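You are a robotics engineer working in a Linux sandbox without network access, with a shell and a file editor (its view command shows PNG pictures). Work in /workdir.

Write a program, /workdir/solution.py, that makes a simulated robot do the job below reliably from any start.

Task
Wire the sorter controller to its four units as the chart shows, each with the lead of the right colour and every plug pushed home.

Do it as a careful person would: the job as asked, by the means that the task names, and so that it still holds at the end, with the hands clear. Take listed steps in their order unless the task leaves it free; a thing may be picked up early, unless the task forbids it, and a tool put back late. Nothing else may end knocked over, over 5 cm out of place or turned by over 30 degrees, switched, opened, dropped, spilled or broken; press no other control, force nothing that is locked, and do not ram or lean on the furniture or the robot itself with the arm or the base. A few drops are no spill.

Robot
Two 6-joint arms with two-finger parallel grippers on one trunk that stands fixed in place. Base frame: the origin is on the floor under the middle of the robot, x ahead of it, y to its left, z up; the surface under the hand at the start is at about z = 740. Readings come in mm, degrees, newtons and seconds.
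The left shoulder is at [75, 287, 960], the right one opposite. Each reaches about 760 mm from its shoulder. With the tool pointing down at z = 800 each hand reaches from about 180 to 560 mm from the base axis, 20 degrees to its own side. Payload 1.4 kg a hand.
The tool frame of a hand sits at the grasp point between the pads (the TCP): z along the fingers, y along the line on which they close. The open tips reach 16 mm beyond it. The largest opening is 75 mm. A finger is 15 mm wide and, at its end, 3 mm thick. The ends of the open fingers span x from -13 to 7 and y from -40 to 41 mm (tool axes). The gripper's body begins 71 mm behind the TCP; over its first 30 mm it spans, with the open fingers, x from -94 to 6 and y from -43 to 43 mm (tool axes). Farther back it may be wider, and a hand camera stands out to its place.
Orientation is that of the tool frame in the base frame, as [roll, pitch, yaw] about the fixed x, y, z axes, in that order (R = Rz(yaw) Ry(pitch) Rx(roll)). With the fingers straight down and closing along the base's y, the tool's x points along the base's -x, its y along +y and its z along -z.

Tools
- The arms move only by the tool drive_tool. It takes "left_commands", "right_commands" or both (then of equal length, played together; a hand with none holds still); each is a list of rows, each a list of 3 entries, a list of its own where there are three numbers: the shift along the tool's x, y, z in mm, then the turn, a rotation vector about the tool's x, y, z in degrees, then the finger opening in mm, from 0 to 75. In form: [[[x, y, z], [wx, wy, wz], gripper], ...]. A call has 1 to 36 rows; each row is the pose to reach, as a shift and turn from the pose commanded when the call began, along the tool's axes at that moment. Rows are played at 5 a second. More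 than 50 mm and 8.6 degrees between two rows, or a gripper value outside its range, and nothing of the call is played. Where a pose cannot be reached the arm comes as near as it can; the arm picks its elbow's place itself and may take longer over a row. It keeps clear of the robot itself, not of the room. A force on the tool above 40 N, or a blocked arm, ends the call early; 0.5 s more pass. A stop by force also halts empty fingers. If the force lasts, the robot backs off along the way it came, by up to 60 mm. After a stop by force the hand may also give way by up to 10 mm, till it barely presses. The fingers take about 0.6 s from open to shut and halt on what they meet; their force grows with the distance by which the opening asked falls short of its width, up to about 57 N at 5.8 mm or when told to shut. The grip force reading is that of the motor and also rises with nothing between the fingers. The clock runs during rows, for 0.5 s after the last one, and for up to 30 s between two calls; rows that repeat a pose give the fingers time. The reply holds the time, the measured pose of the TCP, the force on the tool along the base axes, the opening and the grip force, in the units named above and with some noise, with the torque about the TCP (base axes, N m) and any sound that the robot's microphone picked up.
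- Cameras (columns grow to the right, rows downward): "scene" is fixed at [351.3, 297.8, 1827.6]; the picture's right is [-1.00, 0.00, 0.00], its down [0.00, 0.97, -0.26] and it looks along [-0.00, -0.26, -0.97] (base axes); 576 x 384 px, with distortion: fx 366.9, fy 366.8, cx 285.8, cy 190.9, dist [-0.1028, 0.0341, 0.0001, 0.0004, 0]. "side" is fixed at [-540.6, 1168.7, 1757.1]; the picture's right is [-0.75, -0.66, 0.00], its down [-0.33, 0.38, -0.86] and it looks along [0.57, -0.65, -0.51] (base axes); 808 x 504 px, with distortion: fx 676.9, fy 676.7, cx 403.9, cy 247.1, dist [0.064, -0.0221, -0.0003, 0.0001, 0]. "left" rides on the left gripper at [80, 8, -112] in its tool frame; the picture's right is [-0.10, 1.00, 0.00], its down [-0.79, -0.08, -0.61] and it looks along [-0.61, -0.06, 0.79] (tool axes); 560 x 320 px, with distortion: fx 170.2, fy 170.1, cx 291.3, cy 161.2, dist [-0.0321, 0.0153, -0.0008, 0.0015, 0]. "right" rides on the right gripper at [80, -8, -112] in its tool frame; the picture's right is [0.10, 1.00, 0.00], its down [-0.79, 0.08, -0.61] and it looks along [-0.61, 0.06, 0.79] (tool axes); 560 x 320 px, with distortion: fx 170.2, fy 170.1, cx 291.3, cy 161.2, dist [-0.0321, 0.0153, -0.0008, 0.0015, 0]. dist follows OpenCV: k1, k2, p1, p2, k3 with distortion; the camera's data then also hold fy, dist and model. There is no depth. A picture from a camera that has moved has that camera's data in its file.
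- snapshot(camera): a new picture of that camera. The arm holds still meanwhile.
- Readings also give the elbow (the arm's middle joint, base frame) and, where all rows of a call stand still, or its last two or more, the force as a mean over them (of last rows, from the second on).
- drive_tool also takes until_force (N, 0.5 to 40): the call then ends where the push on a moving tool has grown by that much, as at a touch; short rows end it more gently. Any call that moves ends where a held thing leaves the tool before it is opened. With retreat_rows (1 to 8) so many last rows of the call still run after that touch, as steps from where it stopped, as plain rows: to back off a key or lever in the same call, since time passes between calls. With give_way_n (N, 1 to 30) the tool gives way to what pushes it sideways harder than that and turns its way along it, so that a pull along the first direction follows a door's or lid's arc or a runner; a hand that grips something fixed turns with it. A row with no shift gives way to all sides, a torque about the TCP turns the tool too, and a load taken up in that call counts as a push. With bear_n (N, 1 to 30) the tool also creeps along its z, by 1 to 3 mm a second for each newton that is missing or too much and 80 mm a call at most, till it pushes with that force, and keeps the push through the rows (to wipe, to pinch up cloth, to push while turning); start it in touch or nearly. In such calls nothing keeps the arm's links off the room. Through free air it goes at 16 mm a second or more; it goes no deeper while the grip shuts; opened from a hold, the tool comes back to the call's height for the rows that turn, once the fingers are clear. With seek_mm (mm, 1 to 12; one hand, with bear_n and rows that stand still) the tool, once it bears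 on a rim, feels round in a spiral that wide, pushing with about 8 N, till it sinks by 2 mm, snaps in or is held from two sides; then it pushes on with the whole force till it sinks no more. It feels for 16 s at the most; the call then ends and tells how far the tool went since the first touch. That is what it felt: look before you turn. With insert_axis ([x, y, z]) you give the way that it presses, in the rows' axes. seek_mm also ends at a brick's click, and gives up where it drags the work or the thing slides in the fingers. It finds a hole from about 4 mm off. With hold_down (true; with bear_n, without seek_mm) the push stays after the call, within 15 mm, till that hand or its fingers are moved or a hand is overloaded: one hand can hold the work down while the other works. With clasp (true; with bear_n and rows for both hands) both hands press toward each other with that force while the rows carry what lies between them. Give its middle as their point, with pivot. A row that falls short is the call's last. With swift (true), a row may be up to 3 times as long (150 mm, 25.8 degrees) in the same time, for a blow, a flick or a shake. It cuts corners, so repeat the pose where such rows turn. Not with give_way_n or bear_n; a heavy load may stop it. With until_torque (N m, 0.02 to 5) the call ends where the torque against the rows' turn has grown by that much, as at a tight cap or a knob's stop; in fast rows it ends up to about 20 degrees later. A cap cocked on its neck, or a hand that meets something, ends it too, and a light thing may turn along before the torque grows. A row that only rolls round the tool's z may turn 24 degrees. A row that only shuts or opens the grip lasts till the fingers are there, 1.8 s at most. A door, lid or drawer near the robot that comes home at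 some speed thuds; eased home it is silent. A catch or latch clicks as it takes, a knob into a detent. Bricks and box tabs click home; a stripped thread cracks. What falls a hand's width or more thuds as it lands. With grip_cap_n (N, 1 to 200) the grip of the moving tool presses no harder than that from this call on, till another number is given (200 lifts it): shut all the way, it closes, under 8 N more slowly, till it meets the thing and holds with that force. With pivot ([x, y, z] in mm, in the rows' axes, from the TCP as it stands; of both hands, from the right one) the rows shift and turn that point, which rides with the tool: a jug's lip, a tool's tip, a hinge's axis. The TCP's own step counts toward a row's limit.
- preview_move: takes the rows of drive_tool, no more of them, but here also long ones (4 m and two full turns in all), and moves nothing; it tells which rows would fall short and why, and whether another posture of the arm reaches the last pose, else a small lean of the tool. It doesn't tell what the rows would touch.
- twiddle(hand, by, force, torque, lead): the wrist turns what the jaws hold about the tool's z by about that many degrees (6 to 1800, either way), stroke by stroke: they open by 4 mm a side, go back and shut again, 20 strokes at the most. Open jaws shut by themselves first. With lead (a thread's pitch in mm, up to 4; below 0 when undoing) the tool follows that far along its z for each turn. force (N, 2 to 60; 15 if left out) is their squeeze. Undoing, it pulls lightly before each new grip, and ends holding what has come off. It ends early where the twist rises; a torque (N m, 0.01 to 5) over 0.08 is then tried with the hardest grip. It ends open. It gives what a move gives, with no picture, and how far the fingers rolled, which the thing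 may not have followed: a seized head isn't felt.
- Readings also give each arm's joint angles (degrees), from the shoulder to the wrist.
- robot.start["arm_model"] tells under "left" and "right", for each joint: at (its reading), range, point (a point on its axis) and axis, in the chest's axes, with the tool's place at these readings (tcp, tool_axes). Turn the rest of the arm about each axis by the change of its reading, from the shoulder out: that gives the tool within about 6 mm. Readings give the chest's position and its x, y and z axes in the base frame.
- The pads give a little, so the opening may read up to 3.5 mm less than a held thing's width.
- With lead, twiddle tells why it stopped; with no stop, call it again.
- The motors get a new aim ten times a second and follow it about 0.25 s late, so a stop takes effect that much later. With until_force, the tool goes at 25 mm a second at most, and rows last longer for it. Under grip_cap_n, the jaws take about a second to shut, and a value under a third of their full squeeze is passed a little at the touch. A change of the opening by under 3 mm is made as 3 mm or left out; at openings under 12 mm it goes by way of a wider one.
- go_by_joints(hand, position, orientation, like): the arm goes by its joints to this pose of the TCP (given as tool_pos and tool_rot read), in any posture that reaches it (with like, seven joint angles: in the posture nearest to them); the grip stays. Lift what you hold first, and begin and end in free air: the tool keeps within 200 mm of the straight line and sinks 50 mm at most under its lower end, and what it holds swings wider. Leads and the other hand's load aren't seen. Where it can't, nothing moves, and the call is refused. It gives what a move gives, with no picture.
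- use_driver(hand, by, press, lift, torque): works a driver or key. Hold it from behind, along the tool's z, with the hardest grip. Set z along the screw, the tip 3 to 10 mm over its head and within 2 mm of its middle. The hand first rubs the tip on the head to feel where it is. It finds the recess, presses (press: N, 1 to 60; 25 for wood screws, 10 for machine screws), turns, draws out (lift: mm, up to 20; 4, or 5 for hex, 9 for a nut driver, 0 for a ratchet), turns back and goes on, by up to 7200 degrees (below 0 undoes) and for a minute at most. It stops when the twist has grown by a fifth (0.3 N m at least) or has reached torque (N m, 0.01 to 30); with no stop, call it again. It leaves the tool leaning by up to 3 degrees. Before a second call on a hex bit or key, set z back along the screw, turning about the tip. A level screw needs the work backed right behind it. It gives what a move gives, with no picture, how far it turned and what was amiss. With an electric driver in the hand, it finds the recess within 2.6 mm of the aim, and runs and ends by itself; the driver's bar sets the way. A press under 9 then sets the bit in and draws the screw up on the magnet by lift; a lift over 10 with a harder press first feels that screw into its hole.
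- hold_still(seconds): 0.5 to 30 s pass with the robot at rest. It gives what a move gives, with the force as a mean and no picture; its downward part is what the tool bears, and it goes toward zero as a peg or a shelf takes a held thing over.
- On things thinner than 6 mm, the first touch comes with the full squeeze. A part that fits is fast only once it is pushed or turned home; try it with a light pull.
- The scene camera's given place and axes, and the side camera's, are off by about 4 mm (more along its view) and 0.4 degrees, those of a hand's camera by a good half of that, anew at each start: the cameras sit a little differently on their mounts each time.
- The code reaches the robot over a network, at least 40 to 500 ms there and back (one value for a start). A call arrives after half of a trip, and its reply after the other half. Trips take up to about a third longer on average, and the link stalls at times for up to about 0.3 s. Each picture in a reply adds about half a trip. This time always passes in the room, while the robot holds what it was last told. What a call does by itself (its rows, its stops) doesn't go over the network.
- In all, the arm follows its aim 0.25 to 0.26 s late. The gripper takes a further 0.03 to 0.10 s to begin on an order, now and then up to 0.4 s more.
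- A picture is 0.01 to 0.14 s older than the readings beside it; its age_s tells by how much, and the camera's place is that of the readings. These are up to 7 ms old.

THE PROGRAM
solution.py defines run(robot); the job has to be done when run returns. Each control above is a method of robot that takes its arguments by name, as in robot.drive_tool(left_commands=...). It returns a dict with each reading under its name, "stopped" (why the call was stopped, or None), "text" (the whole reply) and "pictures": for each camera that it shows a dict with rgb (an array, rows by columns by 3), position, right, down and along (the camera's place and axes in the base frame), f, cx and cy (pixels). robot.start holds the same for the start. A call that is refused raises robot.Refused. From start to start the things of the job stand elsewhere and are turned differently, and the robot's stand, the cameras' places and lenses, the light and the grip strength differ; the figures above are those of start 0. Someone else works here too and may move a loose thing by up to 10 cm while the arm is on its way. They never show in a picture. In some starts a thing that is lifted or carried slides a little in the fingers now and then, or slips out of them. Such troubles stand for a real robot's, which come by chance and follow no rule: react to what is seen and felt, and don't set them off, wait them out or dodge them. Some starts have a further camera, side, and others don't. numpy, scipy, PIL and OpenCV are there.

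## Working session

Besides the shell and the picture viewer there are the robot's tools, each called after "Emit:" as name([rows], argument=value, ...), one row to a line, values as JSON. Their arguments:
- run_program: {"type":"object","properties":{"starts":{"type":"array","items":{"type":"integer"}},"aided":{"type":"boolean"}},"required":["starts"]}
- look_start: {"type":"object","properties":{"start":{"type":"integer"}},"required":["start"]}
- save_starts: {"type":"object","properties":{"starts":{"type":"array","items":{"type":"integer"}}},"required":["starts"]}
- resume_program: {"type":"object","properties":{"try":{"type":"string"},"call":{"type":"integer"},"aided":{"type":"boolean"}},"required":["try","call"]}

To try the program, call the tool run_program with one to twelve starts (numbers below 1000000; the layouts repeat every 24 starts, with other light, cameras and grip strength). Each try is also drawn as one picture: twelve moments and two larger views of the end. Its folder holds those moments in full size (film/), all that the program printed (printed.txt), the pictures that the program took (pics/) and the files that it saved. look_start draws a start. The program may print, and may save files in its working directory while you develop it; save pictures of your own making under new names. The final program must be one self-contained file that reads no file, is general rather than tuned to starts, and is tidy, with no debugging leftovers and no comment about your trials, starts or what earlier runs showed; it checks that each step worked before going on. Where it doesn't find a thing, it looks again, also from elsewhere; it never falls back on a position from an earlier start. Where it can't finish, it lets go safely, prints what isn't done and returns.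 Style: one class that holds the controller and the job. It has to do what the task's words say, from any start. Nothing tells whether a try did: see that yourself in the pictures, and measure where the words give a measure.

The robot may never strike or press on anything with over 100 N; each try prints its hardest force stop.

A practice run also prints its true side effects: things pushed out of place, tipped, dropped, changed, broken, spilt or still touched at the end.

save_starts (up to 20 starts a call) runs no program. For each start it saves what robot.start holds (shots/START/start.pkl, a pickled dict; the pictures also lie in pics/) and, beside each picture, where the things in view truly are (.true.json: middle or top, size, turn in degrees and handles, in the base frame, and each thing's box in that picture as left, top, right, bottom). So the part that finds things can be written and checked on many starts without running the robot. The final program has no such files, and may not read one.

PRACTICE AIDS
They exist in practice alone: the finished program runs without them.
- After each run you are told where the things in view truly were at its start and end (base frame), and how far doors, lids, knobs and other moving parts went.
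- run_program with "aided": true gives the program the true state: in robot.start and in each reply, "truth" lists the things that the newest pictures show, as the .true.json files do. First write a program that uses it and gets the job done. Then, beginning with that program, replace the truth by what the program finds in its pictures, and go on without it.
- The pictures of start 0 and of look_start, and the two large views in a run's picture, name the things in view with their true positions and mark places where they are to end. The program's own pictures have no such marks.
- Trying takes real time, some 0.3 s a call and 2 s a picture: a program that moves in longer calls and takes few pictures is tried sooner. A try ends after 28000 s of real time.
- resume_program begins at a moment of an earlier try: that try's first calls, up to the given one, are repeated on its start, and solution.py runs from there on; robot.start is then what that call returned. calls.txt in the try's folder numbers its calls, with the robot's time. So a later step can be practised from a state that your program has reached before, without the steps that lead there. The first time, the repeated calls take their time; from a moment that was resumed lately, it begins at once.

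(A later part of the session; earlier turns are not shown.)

View /workdir/v/a.png

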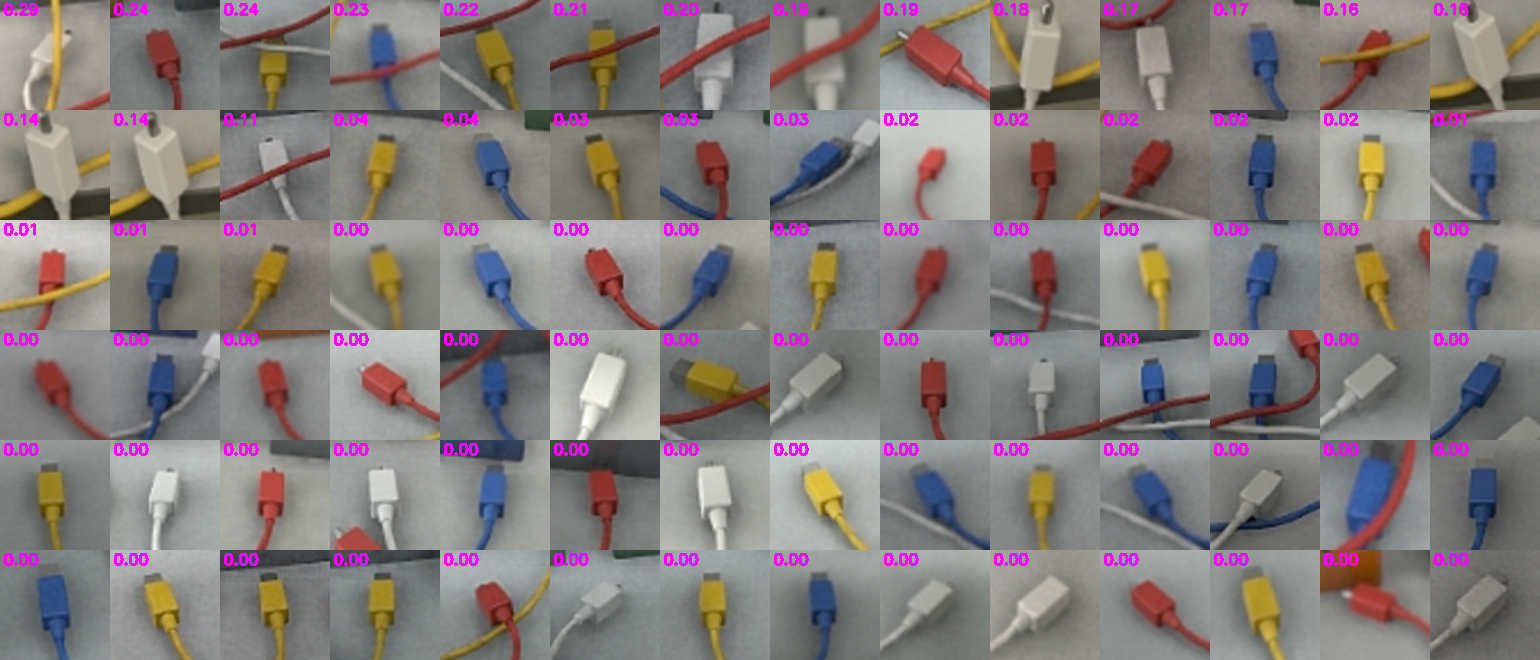

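```bash
cd /workdir && ls src && grep -n "crossed" src/*.py | head -20 && wc -l src/*.py
```

```text
00_head.py
10_geo.py
20_arm.py
30_motion.py
40_view.py
50_plugs.py
60_plan.py
70_find.py
80_job.py
src/60_plan.py:55:        plain = dict(hand=None, tilt=self.TILT, slant=1, opening=30, aside=0, roll=0, crossed=False)
src/60_plan.py:72:            grasp = self.new_grasp(tilt=tilt, slant=slant, crossed=self.crossed(plug) > 0.03)
src/60_plan.py:137:    def crossed(self, plug):
src/60_plan.py:184:        cost += 8 * self.crossed(plug) + 30 * (self.waits_for.get(socket) in self.open_sockets())
src/80_job.py:30:            miss, grasp.crossed = self.come_down(plug.pose, grasp), False
src/80_job.py:117:    def carry(self, hand, grip, place, crossed=False):
src/80_job.py:118:        """Takes the held plug over the others to a pose; a crossed one is first drawn out from under the lead."""
src/80_job.py:119:        stations = [self.tool(hand) @ grip] + (self.draw_out(hand, grip) if crossed else [])
src/80_job.py:129:    def put_down(self, hand, grip, plug, socket, crossed=False):
src/80_job.py:137:        if self.carry(hand, grip, self.pose((0, 0, 14)) @ spot, crossed):
src/80_job.py:340:        log(self.robot.n, "pick", vars(grasp), "%.2f" % self.crossed(plug))  # dbg
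src/80_job.py:346:            self.put_down(hand, grip, plug, socket, grasp.crossed)
src/80_job.py:348:        arrived = self.carry(hand, grip, self.socket_pose(socket, *self.STAND_OFF), grasp.crossed)
   84 src/00_head.py
   58 src/10_geo.py
   87 src/20_arm.py
  119 src/30_motion.py
  266 src/40_view.py
  157 src/50_plugs.py
  214 src/60_plan.py
  139 src/70_find.py
  429 src/80_job.py
 1553 total
```

```bash
cd /workdir && cat src/00_head.py src/10_geo.py src/20_arm.py src/30_motion.py
```

```text
"""Wires the sorter controller to its four units as the wiring chart shows.

Units are millimetres and degrees; poses are 4 x 4 matrices. The world is the frame of
the row of boxes: its origin lies on the bench under the middle of the controller's
front, x points into the boxes, y to the left and z up. The arms' readings are several
degrees off, so every hand picture is matched to the row and corrects them.
"""
from collections import Counter
from types import SimpleNamespace

import cv2
import numpy as np
from scipy.linalg import expm
from scipy.spatial.transform import Rotation


class SorterWiring:
    """The controller of both arms and the wiring job."""

    HANDS = ("left", "right")
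    CHART = {"white": ("A", "BELT"), "yellow": ("B", "SENSOR"),
             "blue": ("C", "COUNTER"), "red": ("D", "GATES")}
    BENCH_Z = 740.0

    # Boxes: middle along the row, width, depth, height, colour.
    BOXES = ((290.0, 75.6, 57.6, 73.4, "black"), (185.0, 75.6, 57.6, 73.4, "orange"),
             (0.0, 215.8, 65.5, 77.4, "grey"), (-185.0, 75.6, 57.6, 73.4, "green"),
             (-290.0, 75.6, 57.6, 73.4, "blue"))
    SOCKETS = {"SENSOR": 290.0, "GATES": 185.0, "A": 75.0, "B": 25.0,
               "C": -25.0, "D": -75.0, "BELT": -185.0, "COUNTER": -290.0}
    SOCKET_Z = 37.8
    HUES = {"red": (2, 13), "orange": (24, 11), "yellow": (47, 14),
            "green": (140, 35), "blue": (220, 22)}

    # A plug's frame lies in the middle of its body's front, with x along its pin.
    BODY = np.array([28.0, 16.0, 14.0])
    PIN = {"white": 10.0, "red": 10.0, "yellow": 13.0, "blue": 13.0}
    ROUND = ("white", "red")

    # Corners of a finger in the tool frame, y counted from its pad.
    FINGER = np.array([(7, 0, 16), (7, 2.5, 16), (-6, 0, 15), (-6, 2.5, 15), (6, 7, -11),
                       (6, 24, -48), (6, 24, -66), (6, 0, -66), (-46, 0, -27),
                       (-46, 8, -27), (-80, 0, -66), (-80, 24, -66)], float)
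    FINGERTIP = np.array([7.0, 0.0, 16.0])
    HAND_BLOCKS = (((-94, -43, -101), (6, 43, -71)), ((-60, -45, -200), (35, 45, -101)),
                   ((40, -32, -136), (102, 32, -90)))
    TILT = 38.0
    GRIP = np.array([-23.0, 0.0, -6.5])  # of the fingertips, in a plug's frame
    APPROACH = ((25, 95), (18, 42), (6, 18))  # back and up from there
    SWEEP = ((0, 22), (-27, 20), (-27, 4), (5, 4))  # the same, for the way that shoves a lead off the grip
    # Tilts of the hand and slants of its approach; the later ones reach nearer to the robot.
    STANCES = ((38, 1), (38, 0), (31, 0), (22, 0), (12, 0), (3, 0), (-6, 0))
    STAND_OFF = (-42, 0, -7)  # of a plug before its socket
    SAG = ((0, 9, 25, 60, 120, 200), (45, 70, 84, 97, 104, 118))  # a lead's course from a socket: aside, back
    CARRY_HEIGHT = 72.0
    FREE_HEIGHT = 112.0
    ROBOT_FRONT = (162.0, 905.0)  # x and top of the robot's own frame, in the base frame
    # The hand stays out of the bench behind the row and beyond its ends, where other things stand.
    KEEP_OUT = (((95, -350, 0), (400, 350, 400)), ((-20, 508, 0), (400, 900, 36)),
                ((-20, -900, 0), (400, -512, 50)), ((-200, -900, 0), (0, -580, 50)))
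    SEARCH = [(x, y) for x in (-150, 20) for y in (-400, -260, -128, 0, 128, 260, 400)]
    HOME = 1.2  # a plug that stands out farther than this is pushed again
    MOST_FAILURES = 10
    MOST_STEPS = 60

    # How far each joint trails its command: with the way it turns, and regardless of it.
    FRICTION = np.array([0.22, 0.65, 0.45, 0.42, 0.38, 0.24])
    STIFFNESS = np.array([80.0, 80, 80, 10, 10, 10])  # N m for each radian
    MOST_GIVE = 43.0  # if the hand is bent farther from its command, the arm counts as blocked
    DROOP = np.array([-0.08, -0.12, -0.05, 0.0, -0.05, -0.06])

    def __init__(self, robot):
        self.robot = robot
        self.reading = robot.start
        self.row = np.eye(4)
        self.arms = {hand: self.new_arm(hand) for hand in self.HANDS}
        self.loose = {colour: [] for colour in self.CHART}
        self.seated = {}  # how far the plug in each filled socket stands out
        self.latched = set()  # the sockets that were heard to snap
        self.waits_for = {}  # for whose sake a socket was emptied again
        self.failures, self.misses, self.shifts = Counter(), Counter(), Counter()
        self.rescues, self.pushes = Counter(), Counter()
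        self.heard = set()

    # ------------------------------------------------------------------ geometry

    @staticmethod
    def pose(position=(0, 0, 0), yaw=0.0, pitch=0.0, roll=0.0):
        """A pose from a position and angles; a positive pitch raises the x axis."""
        matrix = np.eye(4)
        matrix[:3, :3] = Rotation.from_euler("xyz", [roll, -pitch, yaw], degrees=True).as_matrix()
        matrix[:3, 3] = position
        return matrix

    @staticmethod
    def angles(pose):
        """Yaw, pitch and roll of a pose."""
        roll, pitch, yaw = Rotation.from_matrix(pose[:3, :3]).as_euler("xyz", degrees=True)
        return np.array([yaw, -pitch, roll])

    @staticmethod
    def apply(pose, points):
        return np.asarray(points, float) @ pose[:3, :3].T + pose[:3, 3]

    @staticmethod
    def screw(twist):
        """The motion of a twist: three turns in radians, then three shifts."""
        a, b, c, x, y, z = twist
        return expm(np.array([[0, -c, b, x], [c, 0, -a, y], [-b, a, 0, z], [0, 0, 0, 0]], float))

    @staticmethod
    def unit(vectors):
        return vectors / (np.linalg.norm(vectors, axis=-1, keepdims=True) + 1e-9)

    @staticmethod
    def grid(*axes):
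        return np.stack(np.meshgrid(*axes, indexing="ij"), -1).reshape(-1, len(axes))

    def hand_pose(self, tip, yaw=0.0, tilt=None, roll=0.0):
        """The tool pose that has the fingertips at a point, leaning forward by the tilt."""
        level = self.pose(tip, yaw, 0, roll)
        lean = self.pose(pitch=self.TILT if tilt is None else tilt)
        return level @ lean @ np.diag([-1.0, 1, -1, 1]) @ self.pose(-self.FINGERTIP)

    def row_solids(self):
        return [(np.array([0, y - width / 2, 0]), np.array([depth, y + width / 2, height]))
                for y, width, depth, height, _ in self.BOXES]

    def body_solid(self):
        return self.BODY * [-1, -0.5, -0.5], self.BODY * [0, 0.5, 0.5]

    @staticmethod
    def behind(solids, eye, points, inset=2.0):
        """Which points are hidden from the eye by any of the solids."""
        sight = eye - points + 1e-9
        hidden = np.zeros(len(points), bool)
        for low, high in solids:
            one, other = (low + inset - points) / sight, (high - inset - points) / sight
            enter, leave = np.minimum(one, other).max(1), np.maximum(one, other).min(1)
            hidden |= (enter < leave) & (leave > 0) & (enter < 1)
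        return hidden

    # ------------------------------------------------------------------ arm model

    def new_arm(self, hand):
        """An arm's geometry and the estimate of how far its readings are off.

        The error's terms are six joint offsets, the sag of two joints, a shift of
        the arm's foot, and a turn and a shift that hold near the last picture only.
        """
        model = self.robot.start["arm_model"][hand]
        chest = np.array(self.robot.start["chest position"], float)
        joints = [i for i, (low, high) in enumerate(model["range"]) if high > low]
        home = np.eye(4)
        home[:3, :3] = Rotation.from_matrix(np.array(model["tool_axes"]).T).as_matrix()
        home[:3, 3] = chest + model["tcp"]
        spread = np.r_[np.radians([1.0, 2, 2, 3, 3, 3, 1.5, 1]), 10, 10, 3, np.zeros(6)]
        return SimpleNamespace(
            joints=joints, home=home, at=np.array(model["at"])[joints],
            limits=np.array(model["range"])[joints], points=np.array(model["point"])[joints] + chest,
            axes=self.unit(np.array(model["axis"])[joints]), error=np.zeros(17),
            doubt=np.diag(spread ** 2), last_seen=np.zeros(3), parked=False, adrift=False,
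            commanded=self.read_pose(hand), opening=min(75.0, self.reading[hand + "_width"]))

    def read_pose(self, hand):
        """The tool's pose in the base frame as the motors read it."""
        roll, pitch, yaw = self.reading[hand + "_tool_rot"]
        return self.pose(self.reading[hand + "_tool_pos"], yaw, -pitch, roll)

    def read_joints(self, hand):
        return np.array(self.reading[hand + "_joint angles"], float)[self.arms[hand].joints]

    def chain(self, hand, joints):
        """Tool pose, joint axes and points on them, in the base frame."""
        arm = self.arms[hand]
        turns = Rotation.from_rotvec(arm.axes * (joints - arm.at)[:, None], degrees=True).as_matrix()
        moved, axes, points = np.eye(4), [], []
        for axis, point, turn in zip(arm.axes, arm.points, turns):
            axes.append(moved[:3, :3] @ axis)
            points.append(self.apply(moved, point))
            step = np.eye(4)
            step[:3, :3], step[:3, 3] = turn, point - turn @ point
            moved = moved @ step
        return moved @ arm.home, np.array(axes), np.array(points)

    def solve_joints(self, hand, target, joints=(0.0, 30, 110, 0, 90, 0)):
        """Joint angles for a base-frame tool pose, and by how much they miss it."""
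        limits = self.arms[hand].limits
        joints = np.array(joints)
        for _ in range(25):
            tool, axes, points = self.chain(hand, joints)
            turn = Rotation.from_matrix(target[:3, :3] @ tool[:3, :3].T).as_rotvec()
            miss = np.r_[200 * turn, target[:3, 3] - tool[:3, 3]]
            if np.linalg.norm(miss) < 0.02:
                break
            slope = np.c_[200 * axes, np.cross(axes, tool[:3, 3] - points)].T
            step = np.degrees(np.linalg.solve(slope.T @ slope + 50 * np.eye(6), slope.T @ miss))
            step /= max(1.0, np.abs(step).max() / 25)
            joints = np.clip(joints + step, limits[:, 0], limits[:, 1])
        return joints, np.linalg.norm(miss)

    def error_terms(self, hand, joints):
        """The world twist that each term of the arm's error causes."""
        tool, axes, points = self.chain(hand, joints)
        to_world = np.linalg.inv(self.row)
        axes, points = axes @ to_world[:3, :3].T, self.apply(to_world, points)
        tcp = self.apply(to_world, tool[:3, 3])
        offsets = np.c_[axes, np.cross(points, axes)]
        load = np.sum(np.cross(points[4] - points, [0, 0, -1]) * axes, 1) / 400
        shifts = np.c_[np.zeros((3, 3)), np.eye(3)]
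        turns = np.c_[np.eye(3), np.cross(tcp, np.eye(3))]
        return np.vstack([offsets, (offsets * load[:, None])[1:3], shifts, turns, shifts]).T

    def correction(self, hand, joints):
        """What turns a base-frame pose as read into the true pose in the world."""
        twist = self.error_terms(hand, joints) @ self.arms[hand].error
        return self.screw(twist) @ np.linalg.inv(self.row)

    def tool(self, hand):
        """The true pose of the tool."""
        return self.correction(hand, self.read_joints(hand)) @ self.read_pose(hand)

    def as_read(self, hand, target):
        """The pose that the motors read when the tool truly has the target pose."""
        aim = self.row @ target
        for _ in range(2):
            aim = np.linalg.inv(self.correction(hand, self.solve_joints(hand, aim)[0])) @ target
        return aim

    # ------------------------------------------------------------------ motion

    @staticmethod
    def line(start, end, step):
        """Poses in even steps after the start, up to and with the end."""
        shift = end[:3, 3] - start[:3, 3]
        turn = Rotation.from_matrix(start[:3, :3].T @ end[:3, :3]).as_rotvec(degrees=True)
        count = int(max(1, np.ceil(np.linalg.norm(shift) / step),
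                        np.ceil(np.linalg.norm(turn) / min(8.0, step / 6 + 1.5))))
        poses = np.tile(start, (count, 1, 1))
        shares = np.arange(1, count + 1)[:, None] / count
        poses[:, :3, :3] = start[:3, :3] @ Rotation.from_rotvec(shares * turn, degrees=True).as_matrix()
        poses[:, :3, 3] += shares * shift
        return list(poses)

    def play(self, hand, poses, **options):
        """Drives through base-frame poses; tells whether nothing stopped the arm."""
        arm = self.arms[hand]
        for first in range(0, len(poses), 36):
            part = poses[first:first + 36]
            steps = [np.linalg.inv(arm.commanded) @ pose for pose in part]
            rows = [[step[:3, 3].tolist(), Rotation.from_matrix(step[:3, :3]).as_rotvec(degrees=True).tolist(),
                     float(arm.opening)] for step in steps]
            self.reading = self.robot.drive_tool(**{hand + "_commands": rows}, **options)
            self.heard |= {sound for sound in ("snap", "pop") if sound in str(self.reading.get("heard"))}
            arm.commanded, arm.parked = part[-1], False
            if self.reading.get("heard"): log(self.robot.n, "   heard", self.reading["heard"])  # dbg
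            if self.reading["stopped"] or "out of reach" in self.reading["text"]:
                log(self.robot.n, "   STOP", self.reading["stopped"] or "out of reach")  # dbg
                arm.commanded, arm.adrift = self.read_pose(hand), True
                return False
        return True

    def resync(self, hand):
        """After a stop the commanded pose is known only roughly; this sets it anew, in free air."""
        arm, pose = self.arms[hand], self.read_pose(hand)
        try:
            self.reading = self.robot.go_by_joints(
                hand=hand, position=list(self.reading[hand + "_tool_pos"]),
                orientation=list(self.reading[hand + "_tool_rot"]), like=list(self.reading[hand + "_joint angles"]))
        except self.robot.Refused:
            pass
        arm.commanded, arm.adrift = pose, False

    def follow(self, hand, path, forces=None, point=(0, 0, 0), **options):
        """Drives along base-frame poses, pushing at a point of the tool with a force for each.

        The joints are soft and have friction, so each is commanded ahead by what it
        trails and by what it gives under the force.
        """
        arm = self.arms[hand]
        joints = self.solve_joints(hand, self.read_pose(hand), self.read_joints(hand))[0]
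        slack = self.solve_joints(hand, arm.commanded, joints)[0] - joints - self.DROOP
        slack = np.clip(slack, -1.3 * self.FRICTION, 1.3 * self.FRICTION)
        commands = [arm.commanded]
        for pose, force in zip(path, np.zeros((len(path), 3)) if forces is None else forces):
            before, joints = joints, self.solve_joints(hand, pose, joints)[0]
            way = np.sign(joints - before)
            wanted = way * np.maximum(way * slack, 0.8 * self.FRICTION)
            slack += (wanted - slack) * np.clip(np.abs(joints - before) / 0.1, 0, 1)
            tool, axes, points = self.chain(hand, joints)
            give = np.degrees(np.cross(axes, self.apply(tool, point) - points) @ force / 1000 / self.STIFFNESS)
            give /= max(1.0, np.linalg.norm(give @ axes) / self.MOST_GIVE)
            command = self.chain(hand, joints + slack + self.DROOP + give)[0] @ np.linalg.inv(tool) @ pose
            commands += self.line(commands[-1], command, 48.0)
        return self.play(hand, commands[1:], **options)

    def move(self, hand, *targets, step=25.0, **options):
        """Takes the tool through world poses along straight lines."""
        path = [self.read_pose(hand)]
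        for target in targets:
            path += self.line(path[-1], self.as_read(hand, target), step)
        return self.follow(hand, path[1:] + path[-1:], **options)

    def press(self, hand, poses, pushes, point):
        """Goes through world poses near by, pushing toward the boxes with so many newtons in each."""
        to_base = np.linalg.inv(self.correction(hand, self.read_joints(hand)))
        return self.follow(hand, to_base @ np.array(poses), np.outer(pushes, to_base[:3, 0]), point)

    def set_fingers(self, hand, opening, **options):
        self.arms[hand].opening = opening
        if not self.play(hand, [self.arms[hand].commanded] * 3, **options):
            self.play(hand, [self.arms[hand].commanded] * 3, **options)

    def tip(self, hand):
        return self.apply(self.tool(hand), self.FINGERTIP)

    def way_up(self, hand):
        """The poses, if any, that take a low hand back from the boxes and up to where it is free."""
        x, _, z = self.tip(hand)
        if z > self.FREE_HEIGHT - 15:
            return []
        poses = [self.pose((np.clip(-50 - x, -20, 0) - back, 0, self.FREE_HEIGHT - z)) @ self.tool(hand)
                 for back in range(0, 81, 20)]
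        return [max(poses, key=lambda pose: min(self.ease(hand, pose), -6))]

    def park(self, hand):
        """Takes a hand to its own side, high and clear of the work."""
        arm, place = self.arms[hand], (340, 470 if hand == "left" else -470, self.BENCH_Z + 210)
        for _ in range(3):
            if not arm.parked:
                arm.parked = self.rise_and_move(hand, np.linalg.inv(self.row) @ self.hand_pose(place, 0, 20))

    def rise_and_move(self, hand, target):
        """Takes the empty hand up and then to a pose in free air; tells whether it got there."""
        if self.arms[hand].adrift:
            if self.way_up(hand):
                self.move(hand, *self.way_up(hand))
            self.resync(hand)
        return self.move(hand, *self.way_up(hand), target, step=40)

    def travel(self, hand, target, opening):
        """Takes the empty hand to a pose in free air, with the other one out of the way."""
        self.park(self.HANDS[1 - self.HANDS.index(hand)])
        if self.way_up(hand):
            self.move(hand, *self.way_up(hand))
        self.arms[hand].opening = opening
        return self.rise_and_move(hand, target)
```

```bash
cd /workdir && cat src/40_view.py src/50_plugs.py
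```

```text
    # ------------------------------------------------------------------ pictures

    def take(self, camera):
        """A new picture; its pose is the camera's in the base frame as given."""
        picture = self.robot.snapshot(camera=camera)["pictures"][camera]
        pose = np.eye(4)
        axes = np.array([picture["right"], picture["down"], picture["along"]], float).T
        pose[:3, :3], pose[:3, 3] = Rotation.from_matrix(axes).as_matrix(), picture["position"]
        rgb = np.asarray(picture["rgb"], np.float32) / 255
        return SimpleNamespace(
            pose=pose, rgb=rgb, tone=cv2.GaussianBlur(np.sqrt(rgb), (0, 0), 0.5),
            focus=np.array([picture["f"], picture.get("fy", picture["f"])]),
            centre=np.array([picture["cx"], picture["cy"]]),
            dist=np.array(picture.get("dist", np.zeros(5)), float),
            free=np.ones(rgb.shape[:2], np.float32), colours={})

    @staticmethod
    def project(view, points):
        """Pixels of points in the camera's frame; those far out of view go to -1000."""
        depth = np.maximum(points[..., 2], 1e-3)
        x, y = points[..., 0] / depth, points[..., 1] / depth
        k1, k2, p1, p2, k3 = view.dist
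        r = np.minimum(x * x + y * y, 1e3)
        scale = 1 + r * (k1 + r * (k2 + r * k3))
        bent = np.stack([x * scale + 2 * p1 * x * y + p2 * (r + 2 * x * x),
                         y * scale + p1 * (r + 2 * y * y) + 2 * p2 * x * y], -1)
        seen = (points[..., 2] > 5) & (r < 2.5 * np.sum((view.centre / view.focus) ** 2))
        return np.where(seen[..., None], bent * view.focus + view.centre, -1000.0)

    def pixels(self, view, points):
        return self.project(view, self.apply(np.linalg.inv(view.pose), points))

    def on_plane(self, view, pixels, height):
        """Where the rays through pixels meet a level plane, and how far away that is."""
        matrix = np.array([[view.focus[0], 0, view.centre[0]], [0, view.focus[1], view.centre[1]], [0, 0, 1]])
        flat = cv2.undistortPoints(np.float32(pixels).reshape(-1, 1, 2), matrix, view.dist).reshape(-1, 2)
        rays = np.c_[flat, np.ones(len(flat))] @ view.pose[:3, :3].T
        depth = (height - view.pose[2, 3]) / np.minimum(rays[:, 2], -0.02)
        return view.pose[:3, 3] + rays * depth[:, None], depth

    @staticmethod
    def sample(image, pixels, method=cv2.INTER_LINEAR):
        """The image's values at a list or a table of pixels; zero outside."""
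        table = np.float32(pixels if pixels.ndim == 3 else pixels[:, None])
        if not table.size:
            return np.zeros(pixels.shape[:-1] + image.shape[2:], np.float32)
        values = cv2.remap(image, table[..., 0], table[..., 1], method)
        return values if pixels.ndim == 3 else values[:, 0]

    @staticmethod
    def paint(image, pixels, value):
        """Fills the convex hull of the pixels."""
        pixels = pixels[pixels[:, 0] > -999]
        if len(pixels) > 2:
            cv2.fillConvexPoly(image, cv2.convexHull(np.int32(np.round(pixels * 8))), value, cv2.LINE_8, 3)

    def paint_solid(self, view, image, solid, value):
        self.paint(image, self.pixels(view, self.grid(*np.linspace(*solid, 5).T)), value)

    def sort_colours(self, view, bench):
        """Maps of how well each pixel fits each colour, given the bench's pixels."""
        plain = np.median(view.rgb[bench], axis=0)
        balanced = cv2.GaussianBlur(view.rgb / plain, (0, 0), 0.6).astype(np.float32)
        hue, saturation, value = cv2.split(cv2.cvtColor(balanced, cv2.COLOR_RGB2HSV))
        vivid = np.clip((saturation - 0.25) / 0.2, 0, 1) * np.clip((value - 0.08) / 0.1, 0, 1)
        for name, (middle, width) in self.HUES.items():
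            view.colours[name] = vivid * np.clip((width - np.abs((hue - middle + 180) % 360 - 180)) / 4, 0, 1)
        view.brightness, view.pale = balanced.mean(2), np.clip((0.25 - saturation) / 0.1, 0, 1)
        view.colours["black"] = (1 - vivid) * np.clip((0.55 - value) / 0.2, 0, 1)
        view.colours["grey"] = (1 - vivid) * np.clip((0.95 - value) / 0.15, 0, 1)

    # ------------------------------------------------------------------ fitting outlines

    def solid_edges(self, solid, radius, eye, spacing):
        """Points, directions and weights along the visible edges of a rounded box."""
        low, high = solid[0] + radius, solid[1] - radius
        found = []
        for axis, one, other in ((0, 1, 2), (1, 0, 2), (2, 0, 1)):
            count = max(3, int((high[axis] - low[axis]) / spacing))
            share, side_a, side_b = self.grid((np.arange(count) + 1) / (count + 1), (-1, 1), (-1, 1)).T
            along, face_a, face_b = np.eye(3)[axis], np.outer(side_a, np.eye(3)[one]), np.outer(side_b, np.eye(3)[other])
            points = (low + high) / 2 + (high - low) / 2 * (face_a + face_b + np.outer(2 * share - 1, along))
            sight = self.unit(eye - points)
            facing = np.sort([np.sum(sight * face_a, 1), np.sum(sight * face_b, 1)], axis=0)
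            rim = self.unit(np.cross(sight, along))
            rim *= np.sign(np.sum(rim * (face_a + face_b), 1))[:, None]
            outline = facing[0] < 0.04
            points += radius * np.where(outline[:, None], rim, self.unit(face_a + face_b))
            shown = (facing[1] > 0.1) & (outline | (facing[0] > 0.15))
            found.append(np.c_[points, np.tile(along, (len(points), 1)), np.where(outline, 1.0, 0.4)][shown])
        return np.vstack(found)

    def row_edges(self, eye, reach):
        solids = self.row_solids()
        edges = np.vstack([self.solid_edges(solid, 3.2, eye, 6.0) for solid in solids])
        if reach < 2.6:
            turn = np.arange(8) * np.pi / 4
            ring = np.c_[0 * turn, 2.7 * np.cos(turn), 2.7 * np.sin(turn), 0 * turn, -np.sin(turn), np.cos(turn)]
            slot = [(0, y, z, 0, 1, 0) for y in (-3.7, 0, 3.7) for z in (-4, 4)]
            slot += [(0, y, z, 0, 0, 1) for y in (-6.1, 6.1) for z in (-2, 0, 2)]
            for colour, names in self.CHART.items():
                shape = ring if colour in self.ROUND else np.array(slot)
                for name in names:
                    placed = shape + (0, self.SOCKETS[name], self.SOCKET_Z, 0, 0, 0)
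                    edges = np.vstack([edges, np.c_[placed, np.ones(len(shape))]])
        return edges[~self.behind(solids, eye, edges[:, :3])]

    def plug_edges(self, eye, reach):
        low, high = self.body_solid()
        return self.solid_edges((low + 0.2, high - 0.2), 1.2, eye, 1.5)

    def find_edges(self, view, pixels, normals, reach):
        """Offset and strength of the best edge along each pixel's normal."""
        offsets = np.arange(-reach - 1, reach + 1.01, 0.25)
        line = pixels[:, None] + offsets[:, None] * normals[:, None]
        aside = normals[:, None, ::-1] * (-1, 1)
        profile = sum(self.sample(view.tone, line + k * aside, cv2.INTER_CUBIC) for k in (-1, 0, 1)) / 3
        slope, offsets = np.linalg.norm(profile[:, 4:] - profile[:, :-4], axis=2), offsets[3:-3]
        before, middle, after = slope[:, :-2], slope[:, 1:-1], slope[:, 2:]
        merit = np.where((middle >= after) & (middle > before), middle * np.exp(-0.7 * (offsets / reach) ** 2), 0)
        best = np.arange(len(merit)), merit.argmax(1)
        bend = np.minimum(before[best] - 2 * middle[best] + after[best], -1e-9)
        fine = np.clip(0.125 * (before[best] - after[best]) / bend, -0.25, 0.25)
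        return offsets[best[1]] + fine, np.where(merit[best] > 0, middle[best], 0)

    def fit(self, view, edges_of, placed, prior, reaches, free=None):
        """Refines a thing's pose in the camera's frame until its edges match the picture.

        The prior is the covariance of a twist in the thing's own frame. The result holds
        that twist, the new pose, the information gained and the share of edges that agree.
        """
        free = view.free if free is None else free
        twist, gained, agree, count = np.zeros(6), np.zeros((6, 6)), 0.0, 0
        stiffness = np.linalg.inv(prior)
        for reach in reaches:
            pose = placed @ self.screw(twist)
            edges = edges_of(np.linalg.inv(pose)[:3, 3], reach)
            pixels = self.project(view, self.apply(pose, edges[:, :3]))
            shown = self.sample(free, pixels) > 0.99
            edges, pixels, count = edges[shown], pixels[shown], int(shown.sum())
            if count < 6:
                break
            points = edges[:, :3]
            along = self.unit(self.project(view, self.apply(pose, points + 0.1 * edges[:, 3:6])) - pixels)
            normals = along[:, ::-1] * (-1, 1)
            offsets, strength = self.find_edges(view, pixels, normals, reach)
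            weights = edges[:, 6] * np.clip((strength - 0.015) / 0.06, 0, 1)
            motions = [1e-4 * np.cross(axis, points) for axis in np.eye(3)] + list(1e-4 * np.eye(3))
            slope = np.stack([np.sum((self.project(view, self.apply(pose, points + motion)) - pixels) * normals, 1)
                              for motion in motions], 1) / 1e-4
            step = np.zeros(6)
            for _ in range(8):
                trust = weights / (1 + ((slope @ step - offsets) / (reach / 4)) ** 2) / (reach / 2) ** 2
                gained = slope.T @ (slope * trust[:, None])
                step = np.linalg.solve(gained + stiffness, slope.T @ (trust * offsets) - stiffness @ twist)
            twist = twist + step
            close = (np.abs(slope @ step - offsets) < 0.7) & (strength > 0.025)
            agree = np.sum(close * edges[:, 6]) / np.sum(edges[:, 6])
        return SimpleNamespace(twist=twist, pose=placed @ self.screw(twist), gained=gained, agree=agree, count=count)

    # ------------------------------------------------------------------ finding the row

    def row_scores(self, view, candidates):
        """How well the boxes' colours are met for each camera pose among the candidates."""
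        eye, solids = np.mean([pose[:3, 3] for pose in candidates], axis=0), self.row_solids()
        inverse = np.linalg.inv(np.array(candidates))
        scores = np.zeros(len(candidates))
        for (low, high), box in zip(solids, self.BOXES):
            share = self.grid(*[np.linspace(0, 1, 4)] * 3)
            points = low + (high - low) * share[np.any((share == 0) | (share == 1), axis=1)]
            points = points[~self.behind(solids, eye, points)]
            pixels = self.project(view, points @ inverse[:, :3, :3].transpose(0, 2, 1) + inverse[:, None, :3, 3])
            match = np.where(view.free > 0, view.colours[box[4]], 0.4).astype(np.float32)
            weight = 1.0 if box[4] in self.HUES else 0.4
            if len(points):
                scores += weight * self.sample(cv2.GaussianBlur(match, (0, 0), 1.0), pixels).mean(1)
        return scores

    def find_row(self, camera):
        """Places the row of boxes in the base frame from a fixed camera's picture."""
        view = self.take(camera)
        bench = np.zeros(view.free.shape, np.uint8)
        self.paint_solid(view, bench, (np.array([380, -450, self.BENCH_Z]), np.array([650, 450, self.BENCH_Z])), 1)
        self.sort_colours(view, bench > 0)
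        best = np.array([500.0, 0, 0])
        for span, step in (((160, 240, 12), (10, 10, 4)), ((12, 12, 3), (3, 3, 1))):
            options = best + self.grid(*[np.arange(-a, a + 0.1, b) for a, b in zip(span, step)])
            scores = self.row_scores(view, [np.linalg.inv(self.pose((x, y, self.BENCH_Z), yaw)) @ view.pose
                                            for x, y, yaw in options])
            best = options[scores.argmax()]
        row = self.pose((best[0], best[1], self.BENCH_Z), best[2])
        prior = np.diag([1e-4, 1e-4, 0.02, 6, 6, 0.01]) ** 2
        found = self.fit(view, self.row_edges, np.linalg.inv(view.pose) @ row, prior, (3, 3, 3))
        return view.pose @ found.pose, scores.max()

    def hand_view(self, hand):
        """A hand camera's picture with its place on the tool and the gripper masked out."""
        view = self.take(hand)
        view.on_tool = np.linalg.inv(self.read_pose(hand)) @ view.pose
        view.pose = self.tool(hand) @ view.on_tool
        to_camera = np.linalg.inv(view.on_tool)
        half = self.reading[hand + "_width"] / 2
        parts = [(self.FINGER + (0, half, 0)) * (1, side, 1) for side in (1, -1)]
        parts.append(self.grid((-90, 10), (-50, 50), (-130, -100, -58)))
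        for part in parts:
            self.paint(view.free, self.project(view, self.apply(to_camera, part)), 0.0)
        view.unblocked = view.free.copy()
        view.free = cv2.erode(view.free, np.ones((7, 7)), borderValue=0.0)
        return view

    def bench_mask(self, view):
        bench = np.zeros(view.free.shape, np.uint8)
        for y in range(-600, 600, 50):
            self.paint_solid(view, bench, (np.array([-200, y, 0]), np.array([90, y + 50, 0])), 1)
        for solid in self.row_solids():
            self.paint_solid(view, bench, solid, 0)
        return (bench > 0) & (view.free > 0)

    def look(self, hand):
        """A hand picture, matched to the row; the match also corrects the arm's readings."""
        arm, view = self.arms[hand], self.hand_view(hand)
        self.sort_colours(view, self.bench_mask(view))
        tcp = self.tool(hand)[:3, 3]
        kept = np.exp(-np.linalg.norm(tcp - arm.last_seen) / 100 - 0.05)
        fading = np.r_[np.ones(11), np.full(6, kept)]
        fresh = np.r_[np.zeros(11), np.radians([0.35] * 3), [1.0] * 3] ** 2 * (1 - kept ** 2)
        arm.error, arm.last_seen = arm.error * fading, tcp
        arm.doubt = arm.doubt * np.outer(fading, fading) + np.diag(fresh)
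        terms = self.error_terms(hand, self.read_joints(hand))
        prior = terms @ arm.doubt @ terms.T
        guess = self.tool(hand) @ view.on_tool
        found = self.fit(view, self.row_edges, np.linalg.inv(guess), prior, (6, 4, 3, 2, 1.5))
        if found.agree < 0.76 and found.count > 60:
            found = self.search_row(view, guess, tcp, prior, found)
        view.placed = found.agree > 0.66 and found.count > 40
        if view.placed:
            gain = arm.doubt @ terms.T @ np.linalg.inv(prior)
            left = np.linalg.inv(np.linalg.inv(prior) + found.gained)
            arm.doubt = arm.doubt - gain @ (prior - left) @ gain.T
            for _ in range(3):
                gap = np.linalg.inv(self.tool(hand) @ view.on_tool @ found.pose)
                arm.error = arm.error + gain @ np.r_[Rotation.from_matrix(gap[:3, :3]).as_rotvec(), gap[:3, 3]]
        view.pose, view.match = self.tool(hand) @ view.on_tool, found
        self.mark_white(view)
        self.mark_crossings(view)
        self.robot.note("look", (view.pose, self.tool(hand), found.agree, view.placed, list(self.seated)))  # dbg
        return view

    def search_row(self, view, guess, tcp, prior, best):
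        """Looks for a better match of the row by trying turns of the hand about its wrist."""
        wrist = (guess[:3, 3] + tcp) / 2 + (0, 0, 60)
        turns = self.grid(*[np.arange(-8, 8.1, 1.0)] * 3)
        turns = Rotation.from_rotvec(turns, degrees=True).as_matrix()
        candidates = np.tile(guess, (len(turns), 1, 1))
        candidates[:, :3] = turns @ (self.pose(-wrist) @ guess)[:3]
        candidates[:, :3, 3] += wrist
        swing = np.c_[np.eye(3), np.cross(wrist, np.eye(3))].T
        loose = prior + swing @ swing.T * 0.03 ** 2 + np.diag([0, 0, 0, 5, 5, 5]) ** 2
        for index in np.argsort(-self.row_scores(view, candidates))[:24:2]:
            found = self.fit(view, self.row_edges, np.linalg.inv(candidates[index]), loose, (8, 6, 4, 3, 2, 1.5))
            if found.agree > best.agree + 0.04:
                best = found
            if best.agree > 0.86:
                break
        return best

    # ------------------------------------------------------------------ finding plugs

    def mark_white(self, view):
        """Adds the map of white: what is pale and brighter than the bench around it."""
        view.boxes = np.zeros(view.free.shape, np.uint8)
        for number, solid in enumerate(self.row_solids(), 1):
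            self.paint_solid(view, view.boxes, solid, number)
        view.boxes = cv2.dilate(view.boxes, np.ones((3, 3)))
        plain = view.free * (view.boxes == 0) * (view.pale > 0.5) * (view.brightness > 0.5)
        corner, cell, size = np.array([-330.0, -690.0]), 3.0, (150, 460)
        cells = corner + cell * self.grid(*map(np.arange, size))
        cells = self.pixels(view, np.c_[cells, np.full(len(cells), 7.0)]).reshape(*size, 2)
        shade, known = self.sample(view.brightness, cells), self.sample(np.float32(plain), cells) > 0.99
        spread = [cv2.GaussianBlur(np.float32(layer), (0, 0), 8) + 1e-4 for layer in (shade * known, known)]
        shade = np.uint8(np.clip(np.where(known, shade, spread[0] / spread[1]) * 130, 0, 255))
        shade = np.float32(cv2.medianBlur(shade, 21)) / 130
        rows, columns = np.indices(view.free.shape)
        places, view.depth = self.on_plane(view, np.stack([columns, rows], -1), 7.0)
        view.places, view.depth = places.reshape(*rows.shape, 3), view.depth.reshape(rows.shape)
        ground = self.sample(shade, np.clip((view.places[..., :2] - corner) / cell, 0, np.subtract(size, 1))[..., ::-1])
        view.colours["white"] = np.float32(view.pale * np.clip((view.brightness / ground - 1.05) / 0.1, 0, 1))

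    def mark_crossings(self, view):
        """Adds for each colour the map of the other leads, and lets it run on beneath them."""
        seen, view.others = {colour: view.colours[colour] for colour in self.CHART}, {}
        for colour, match in seen.items():
            others = np.max([seen[other] for other in seen if other != colour], axis=0) * (view.boxes == 0)
            view.others[colour] = cv2.dilate(others, np.ones((3, 3))) * (1 - match)
            closed = cv2.morphologyEx(match, cv2.MORPH_CLOSE, cv2.getStructuringElement(cv2.MORPH_ELLIPSE, (13, 13)))
            view.colours[colour] = np.maximum(match, np.minimum(closed, view.others[colour]))

    def evidence(self, view, colour, place):
        """Two layers: 1 on a plug's colour, -1 off it and 0 where there is no telling; and what may hide it."""
        match = view.colours[colour]
        signs = (2 * match - 1) * view.unblocked
        same = [number for number, box in enumerate(self.BOXES, 1) if box[4] == colour]
        signs[np.isin(view.boxes, same)] = 0
        if place[0] > 0:
            signs[(view.boxes > 0) & (match < 0.5)] = 0
        return np.float32(np.dstack([signs, view.others[colour] * (1 - match) * view.unblocked]))

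    def plug_template(self, view, colour, pose):
        """Weights for the evidence around a plug in that pose, and their upper left pixel."""
        def outline(points):
            return self.pixels(view, self.apply(pose, points))

        def taper(*rings):
            return outline([(x, r * np.cos(a), r * np.sin(a)) for x, r in rings for a in np.arange(8) * np.pi / 4])

        low, high = self.body_solid()
        body = self.grid(*zip(low, high))
        around = outline(self.grid(*zip(low - (12, 4, 3), high + (7, 4, 3))))
        if around.min() < -999:
            return None, None
        corner = np.floor(around.min(0)) - 2
        layers = np.zeros(np.int32(around.max(0) - corner + 4)[::-1], np.uint8)
        parts = [(around, 1), (taper((-28, 4.5), (-48, 5.5)), 0), (taper((-28, 4.2), (-42, 2.8)), 2)]
        if colour == "white":
            parts += [(outline(body), 0), (outline(body[body[:, 2] > 0]), 2)]
        else:
            parts += [(outline(body), 2)]
        for pixels, layer in parts:
            self.paint(layers, pixels - corner, layer)
        inside, outside = layers == 2, layers == 1
        return np.float32(inside / max(1, inside.sum()) - outside / max(1, outside.sum())), corner

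    def match_plug(self, view, signs, colour, middle, yaw, pitch):
        """Score and pose of the best place near the middle for a plug with these angles."""
        lean = np.radians(pitch)
        height = 14 * abs(np.sin(lean)) + 7 * np.cos(lean)
        centre = self.on_plane(view, self.pixels(view, middle[None]), height)[0][0]
        pose = self.pose(centre, yaw, pitch) @ self.pose((14, 0, 0))
        template, corner = self.plug_template(view, colour, pose)
        if template is None or template.size > 90000:
            return -2.0, pose
        play = int(2 + 8 * view.focus[0] / np.linalg.norm(centre - view.pose[:3, 3]))
        window = np.indices(np.array(template.shape) + 2 * play)[::-1].transpose(1, 2, 0) + corner - play
        shown, hidden = cv2.split(self.sample(signs, window, cv2.INTER_NEAREST))
        excused = np.minimum(1.5 * cv2.matchTemplate(hidden, np.maximum(template, 0), cv2.TM_CCORR), 0.6)
        _, score, _, shift = cv2.minMaxLoc(cv2.matchTemplate(shown, template, cv2.TM_CCORR) + excused)
        pose[:3, 3] += self.on_plane(view, self.pixels(view, centre[None]) + shift - play, height)[0][0] - centre
        return score, pose

    def find_plugs(self, view, colour, near=None, within=60.0):
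        """The plugs of a colour that lie on the bench in a picture, the likeliest first."""
        mask = (view.colours[colour] > 0.5) & (view.unblocked > 0)
        if colour in ("white", "blue"):
            mask &= view.boxes == 0
        mask = np.uint8(mask)
        for socket in set(self.CHART[colour]) & set(self.seated):
            low, high = self.apply(self.socket_pose(socket), [(-46, -11, -10), (0, 11, 10)])
            self.paint_solid(view, mask, (low, high), 0)
        thickness = cv2.distanceTransform(mask, cv2.DIST_L2, 5) * view.depth / view.focus[0]
        x, y = view.places[..., 0], view.places[..., 1]
        bulky = cv2.distanceTransform(np.uint8(thickness < 14), cv2.DIST_L2, 5) * view.depth / view.focus[0] < 30
        beyond = x > np.where(np.abs(y) < 325, 88, 150)
        thickness[(x < -270) | beyond | (np.abs(y) > 505) | (view.depth > 480) | bulky] = 0
        if near is not None:
            thickness[np.hypot(x - near[0], y - near[1]) > within] = 0
        plugs = []
        while thickness.max() > (3.0 if colour == "white" else 3.8) and len(plugs) < 10:
            middle = view.places[np.unravel_index(thickness.argmax(), thickness.shape)]
            thickness[np.hypot(x - middle[0], y - middle[1]) < 16] = 0
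            plugs.append(self.measure_plug(view, colour, middle))
        found = []
        for plug in sorted(plugs, key=lambda plug: -plug.score):
            if plug.score > 1.25 and all(self.apart(plug, other) > 24 for other in found):
                found.append(plug)
        return found

    def tail(self, view, colour, pose):
        """How much more of a lead shows behind a plug in that pose than before it."""
        back, aside = self.grid(np.arange(18, 62, 3.0), np.linspace(-1, 1, 21)).T
        eye, shares = self.apply(np.linalg.inv(pose), view.pose[:3, 3]), []
        for way in (-1, 1):
            points = np.c_[way * back - 14, aside * (2 + 0.012 * (back - 18) ** 2), 0.08 * (18 - back)]
            open_to_view = ~self.behind([self.body_solid()], eye, points, -3.0)
            seen = self.sample(view.colours[colour], self.pixels(view, self.apply(pose, points))) * open_to_view
            shares.append(seen.reshape(-1, 21).max(1).sum() / max(4, open_to_view[10::21].sum()))
        return min(shares[0], 1.0) - min(shares[1], 1.0)

    def measure_plug(self, view, colour, middle):
        """Fits a plug lying on the bench to a patch of its colour."""
        signs = self.evidence(view, colour, middle)
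        matches = [self.match_plug(view, signs, colour, middle, yaw, 0) for yaw in range(-180, 180, 15)]
        score, pose = max(matches, key=lambda match: match[0] + 0.4 * self.tail(view, colour, match[1])
                          + 0.08 * match[1][0, 0])
        for turns, pitches in (((-8, -4, 0, 4, 8), (0,)), ((-4, 0, 4), (0, 10, 20))):
            if score > 0.7:
                middle, yaw = self.apply(pose, (-14, 0, 0)), self.angles(pose)[0]
                matches = [(*self.match_plug(view, signs, colour, middle, yaw + turn, pitch), pitch)
                           for turn in turns for pitch in pitches]
                score, pose, _ = max(matches, key=lambda match: match[0] - 0.004 * match[2])
        plug = SimpleNamespace(colour=colour, pose=pose, score=score + 0.3 * self.tail(view, colour, pose), view=view)
        if plug.score > 1.1:
            fitted, agree = self.refine(view, pose)
            plug.pose, plug.score = fitted if agree > 0.7 else pose, plug.score + 0.8 * (agree - 0.75)
        return plug

    def refine(self, view, pose):
        """A lying plug's pose after a fit of its edges, and how well they agree."""
        prior = np.diag([0.03, 0.03, 0.07, 2, 2, 0.5]) ** 2
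        found = self.fit(view, self.plug_edges, np.linalg.inv(view.pose) @ pose, prior, (3, 2, 1.5))
        return view.pose @ found.pose, found.agree

    def attitudes(self, plug):
        """The poses with the nose or the tail in the air that would look like the plug in its picture."""
        middle, yaw = self.apply(plug.pose, (-14, 0, 0)), self.angles(plug.pose)[0]
        signs, poses = self.evidence(plug.view, plug.colour, middle), []
        for pitch in (-30, -20, -10, 10, 20):
            matches = [self.match_plug(plug.view, signs, plug.colour, middle, yaw + turn, pitch) for turn in range(-42, 43, 6)]
            poses += [self.refine(plug.view, pose)[0] for _, pose in sorted(matches, key=lambda match: -match[0])[:3]]
        return poses

    def apart(self, plug, other):
        return np.linalg.norm(self.apply(plug.pose, (-14, 0, 0)) - self.apply(other.pose, (-14, 0, 0)))
```

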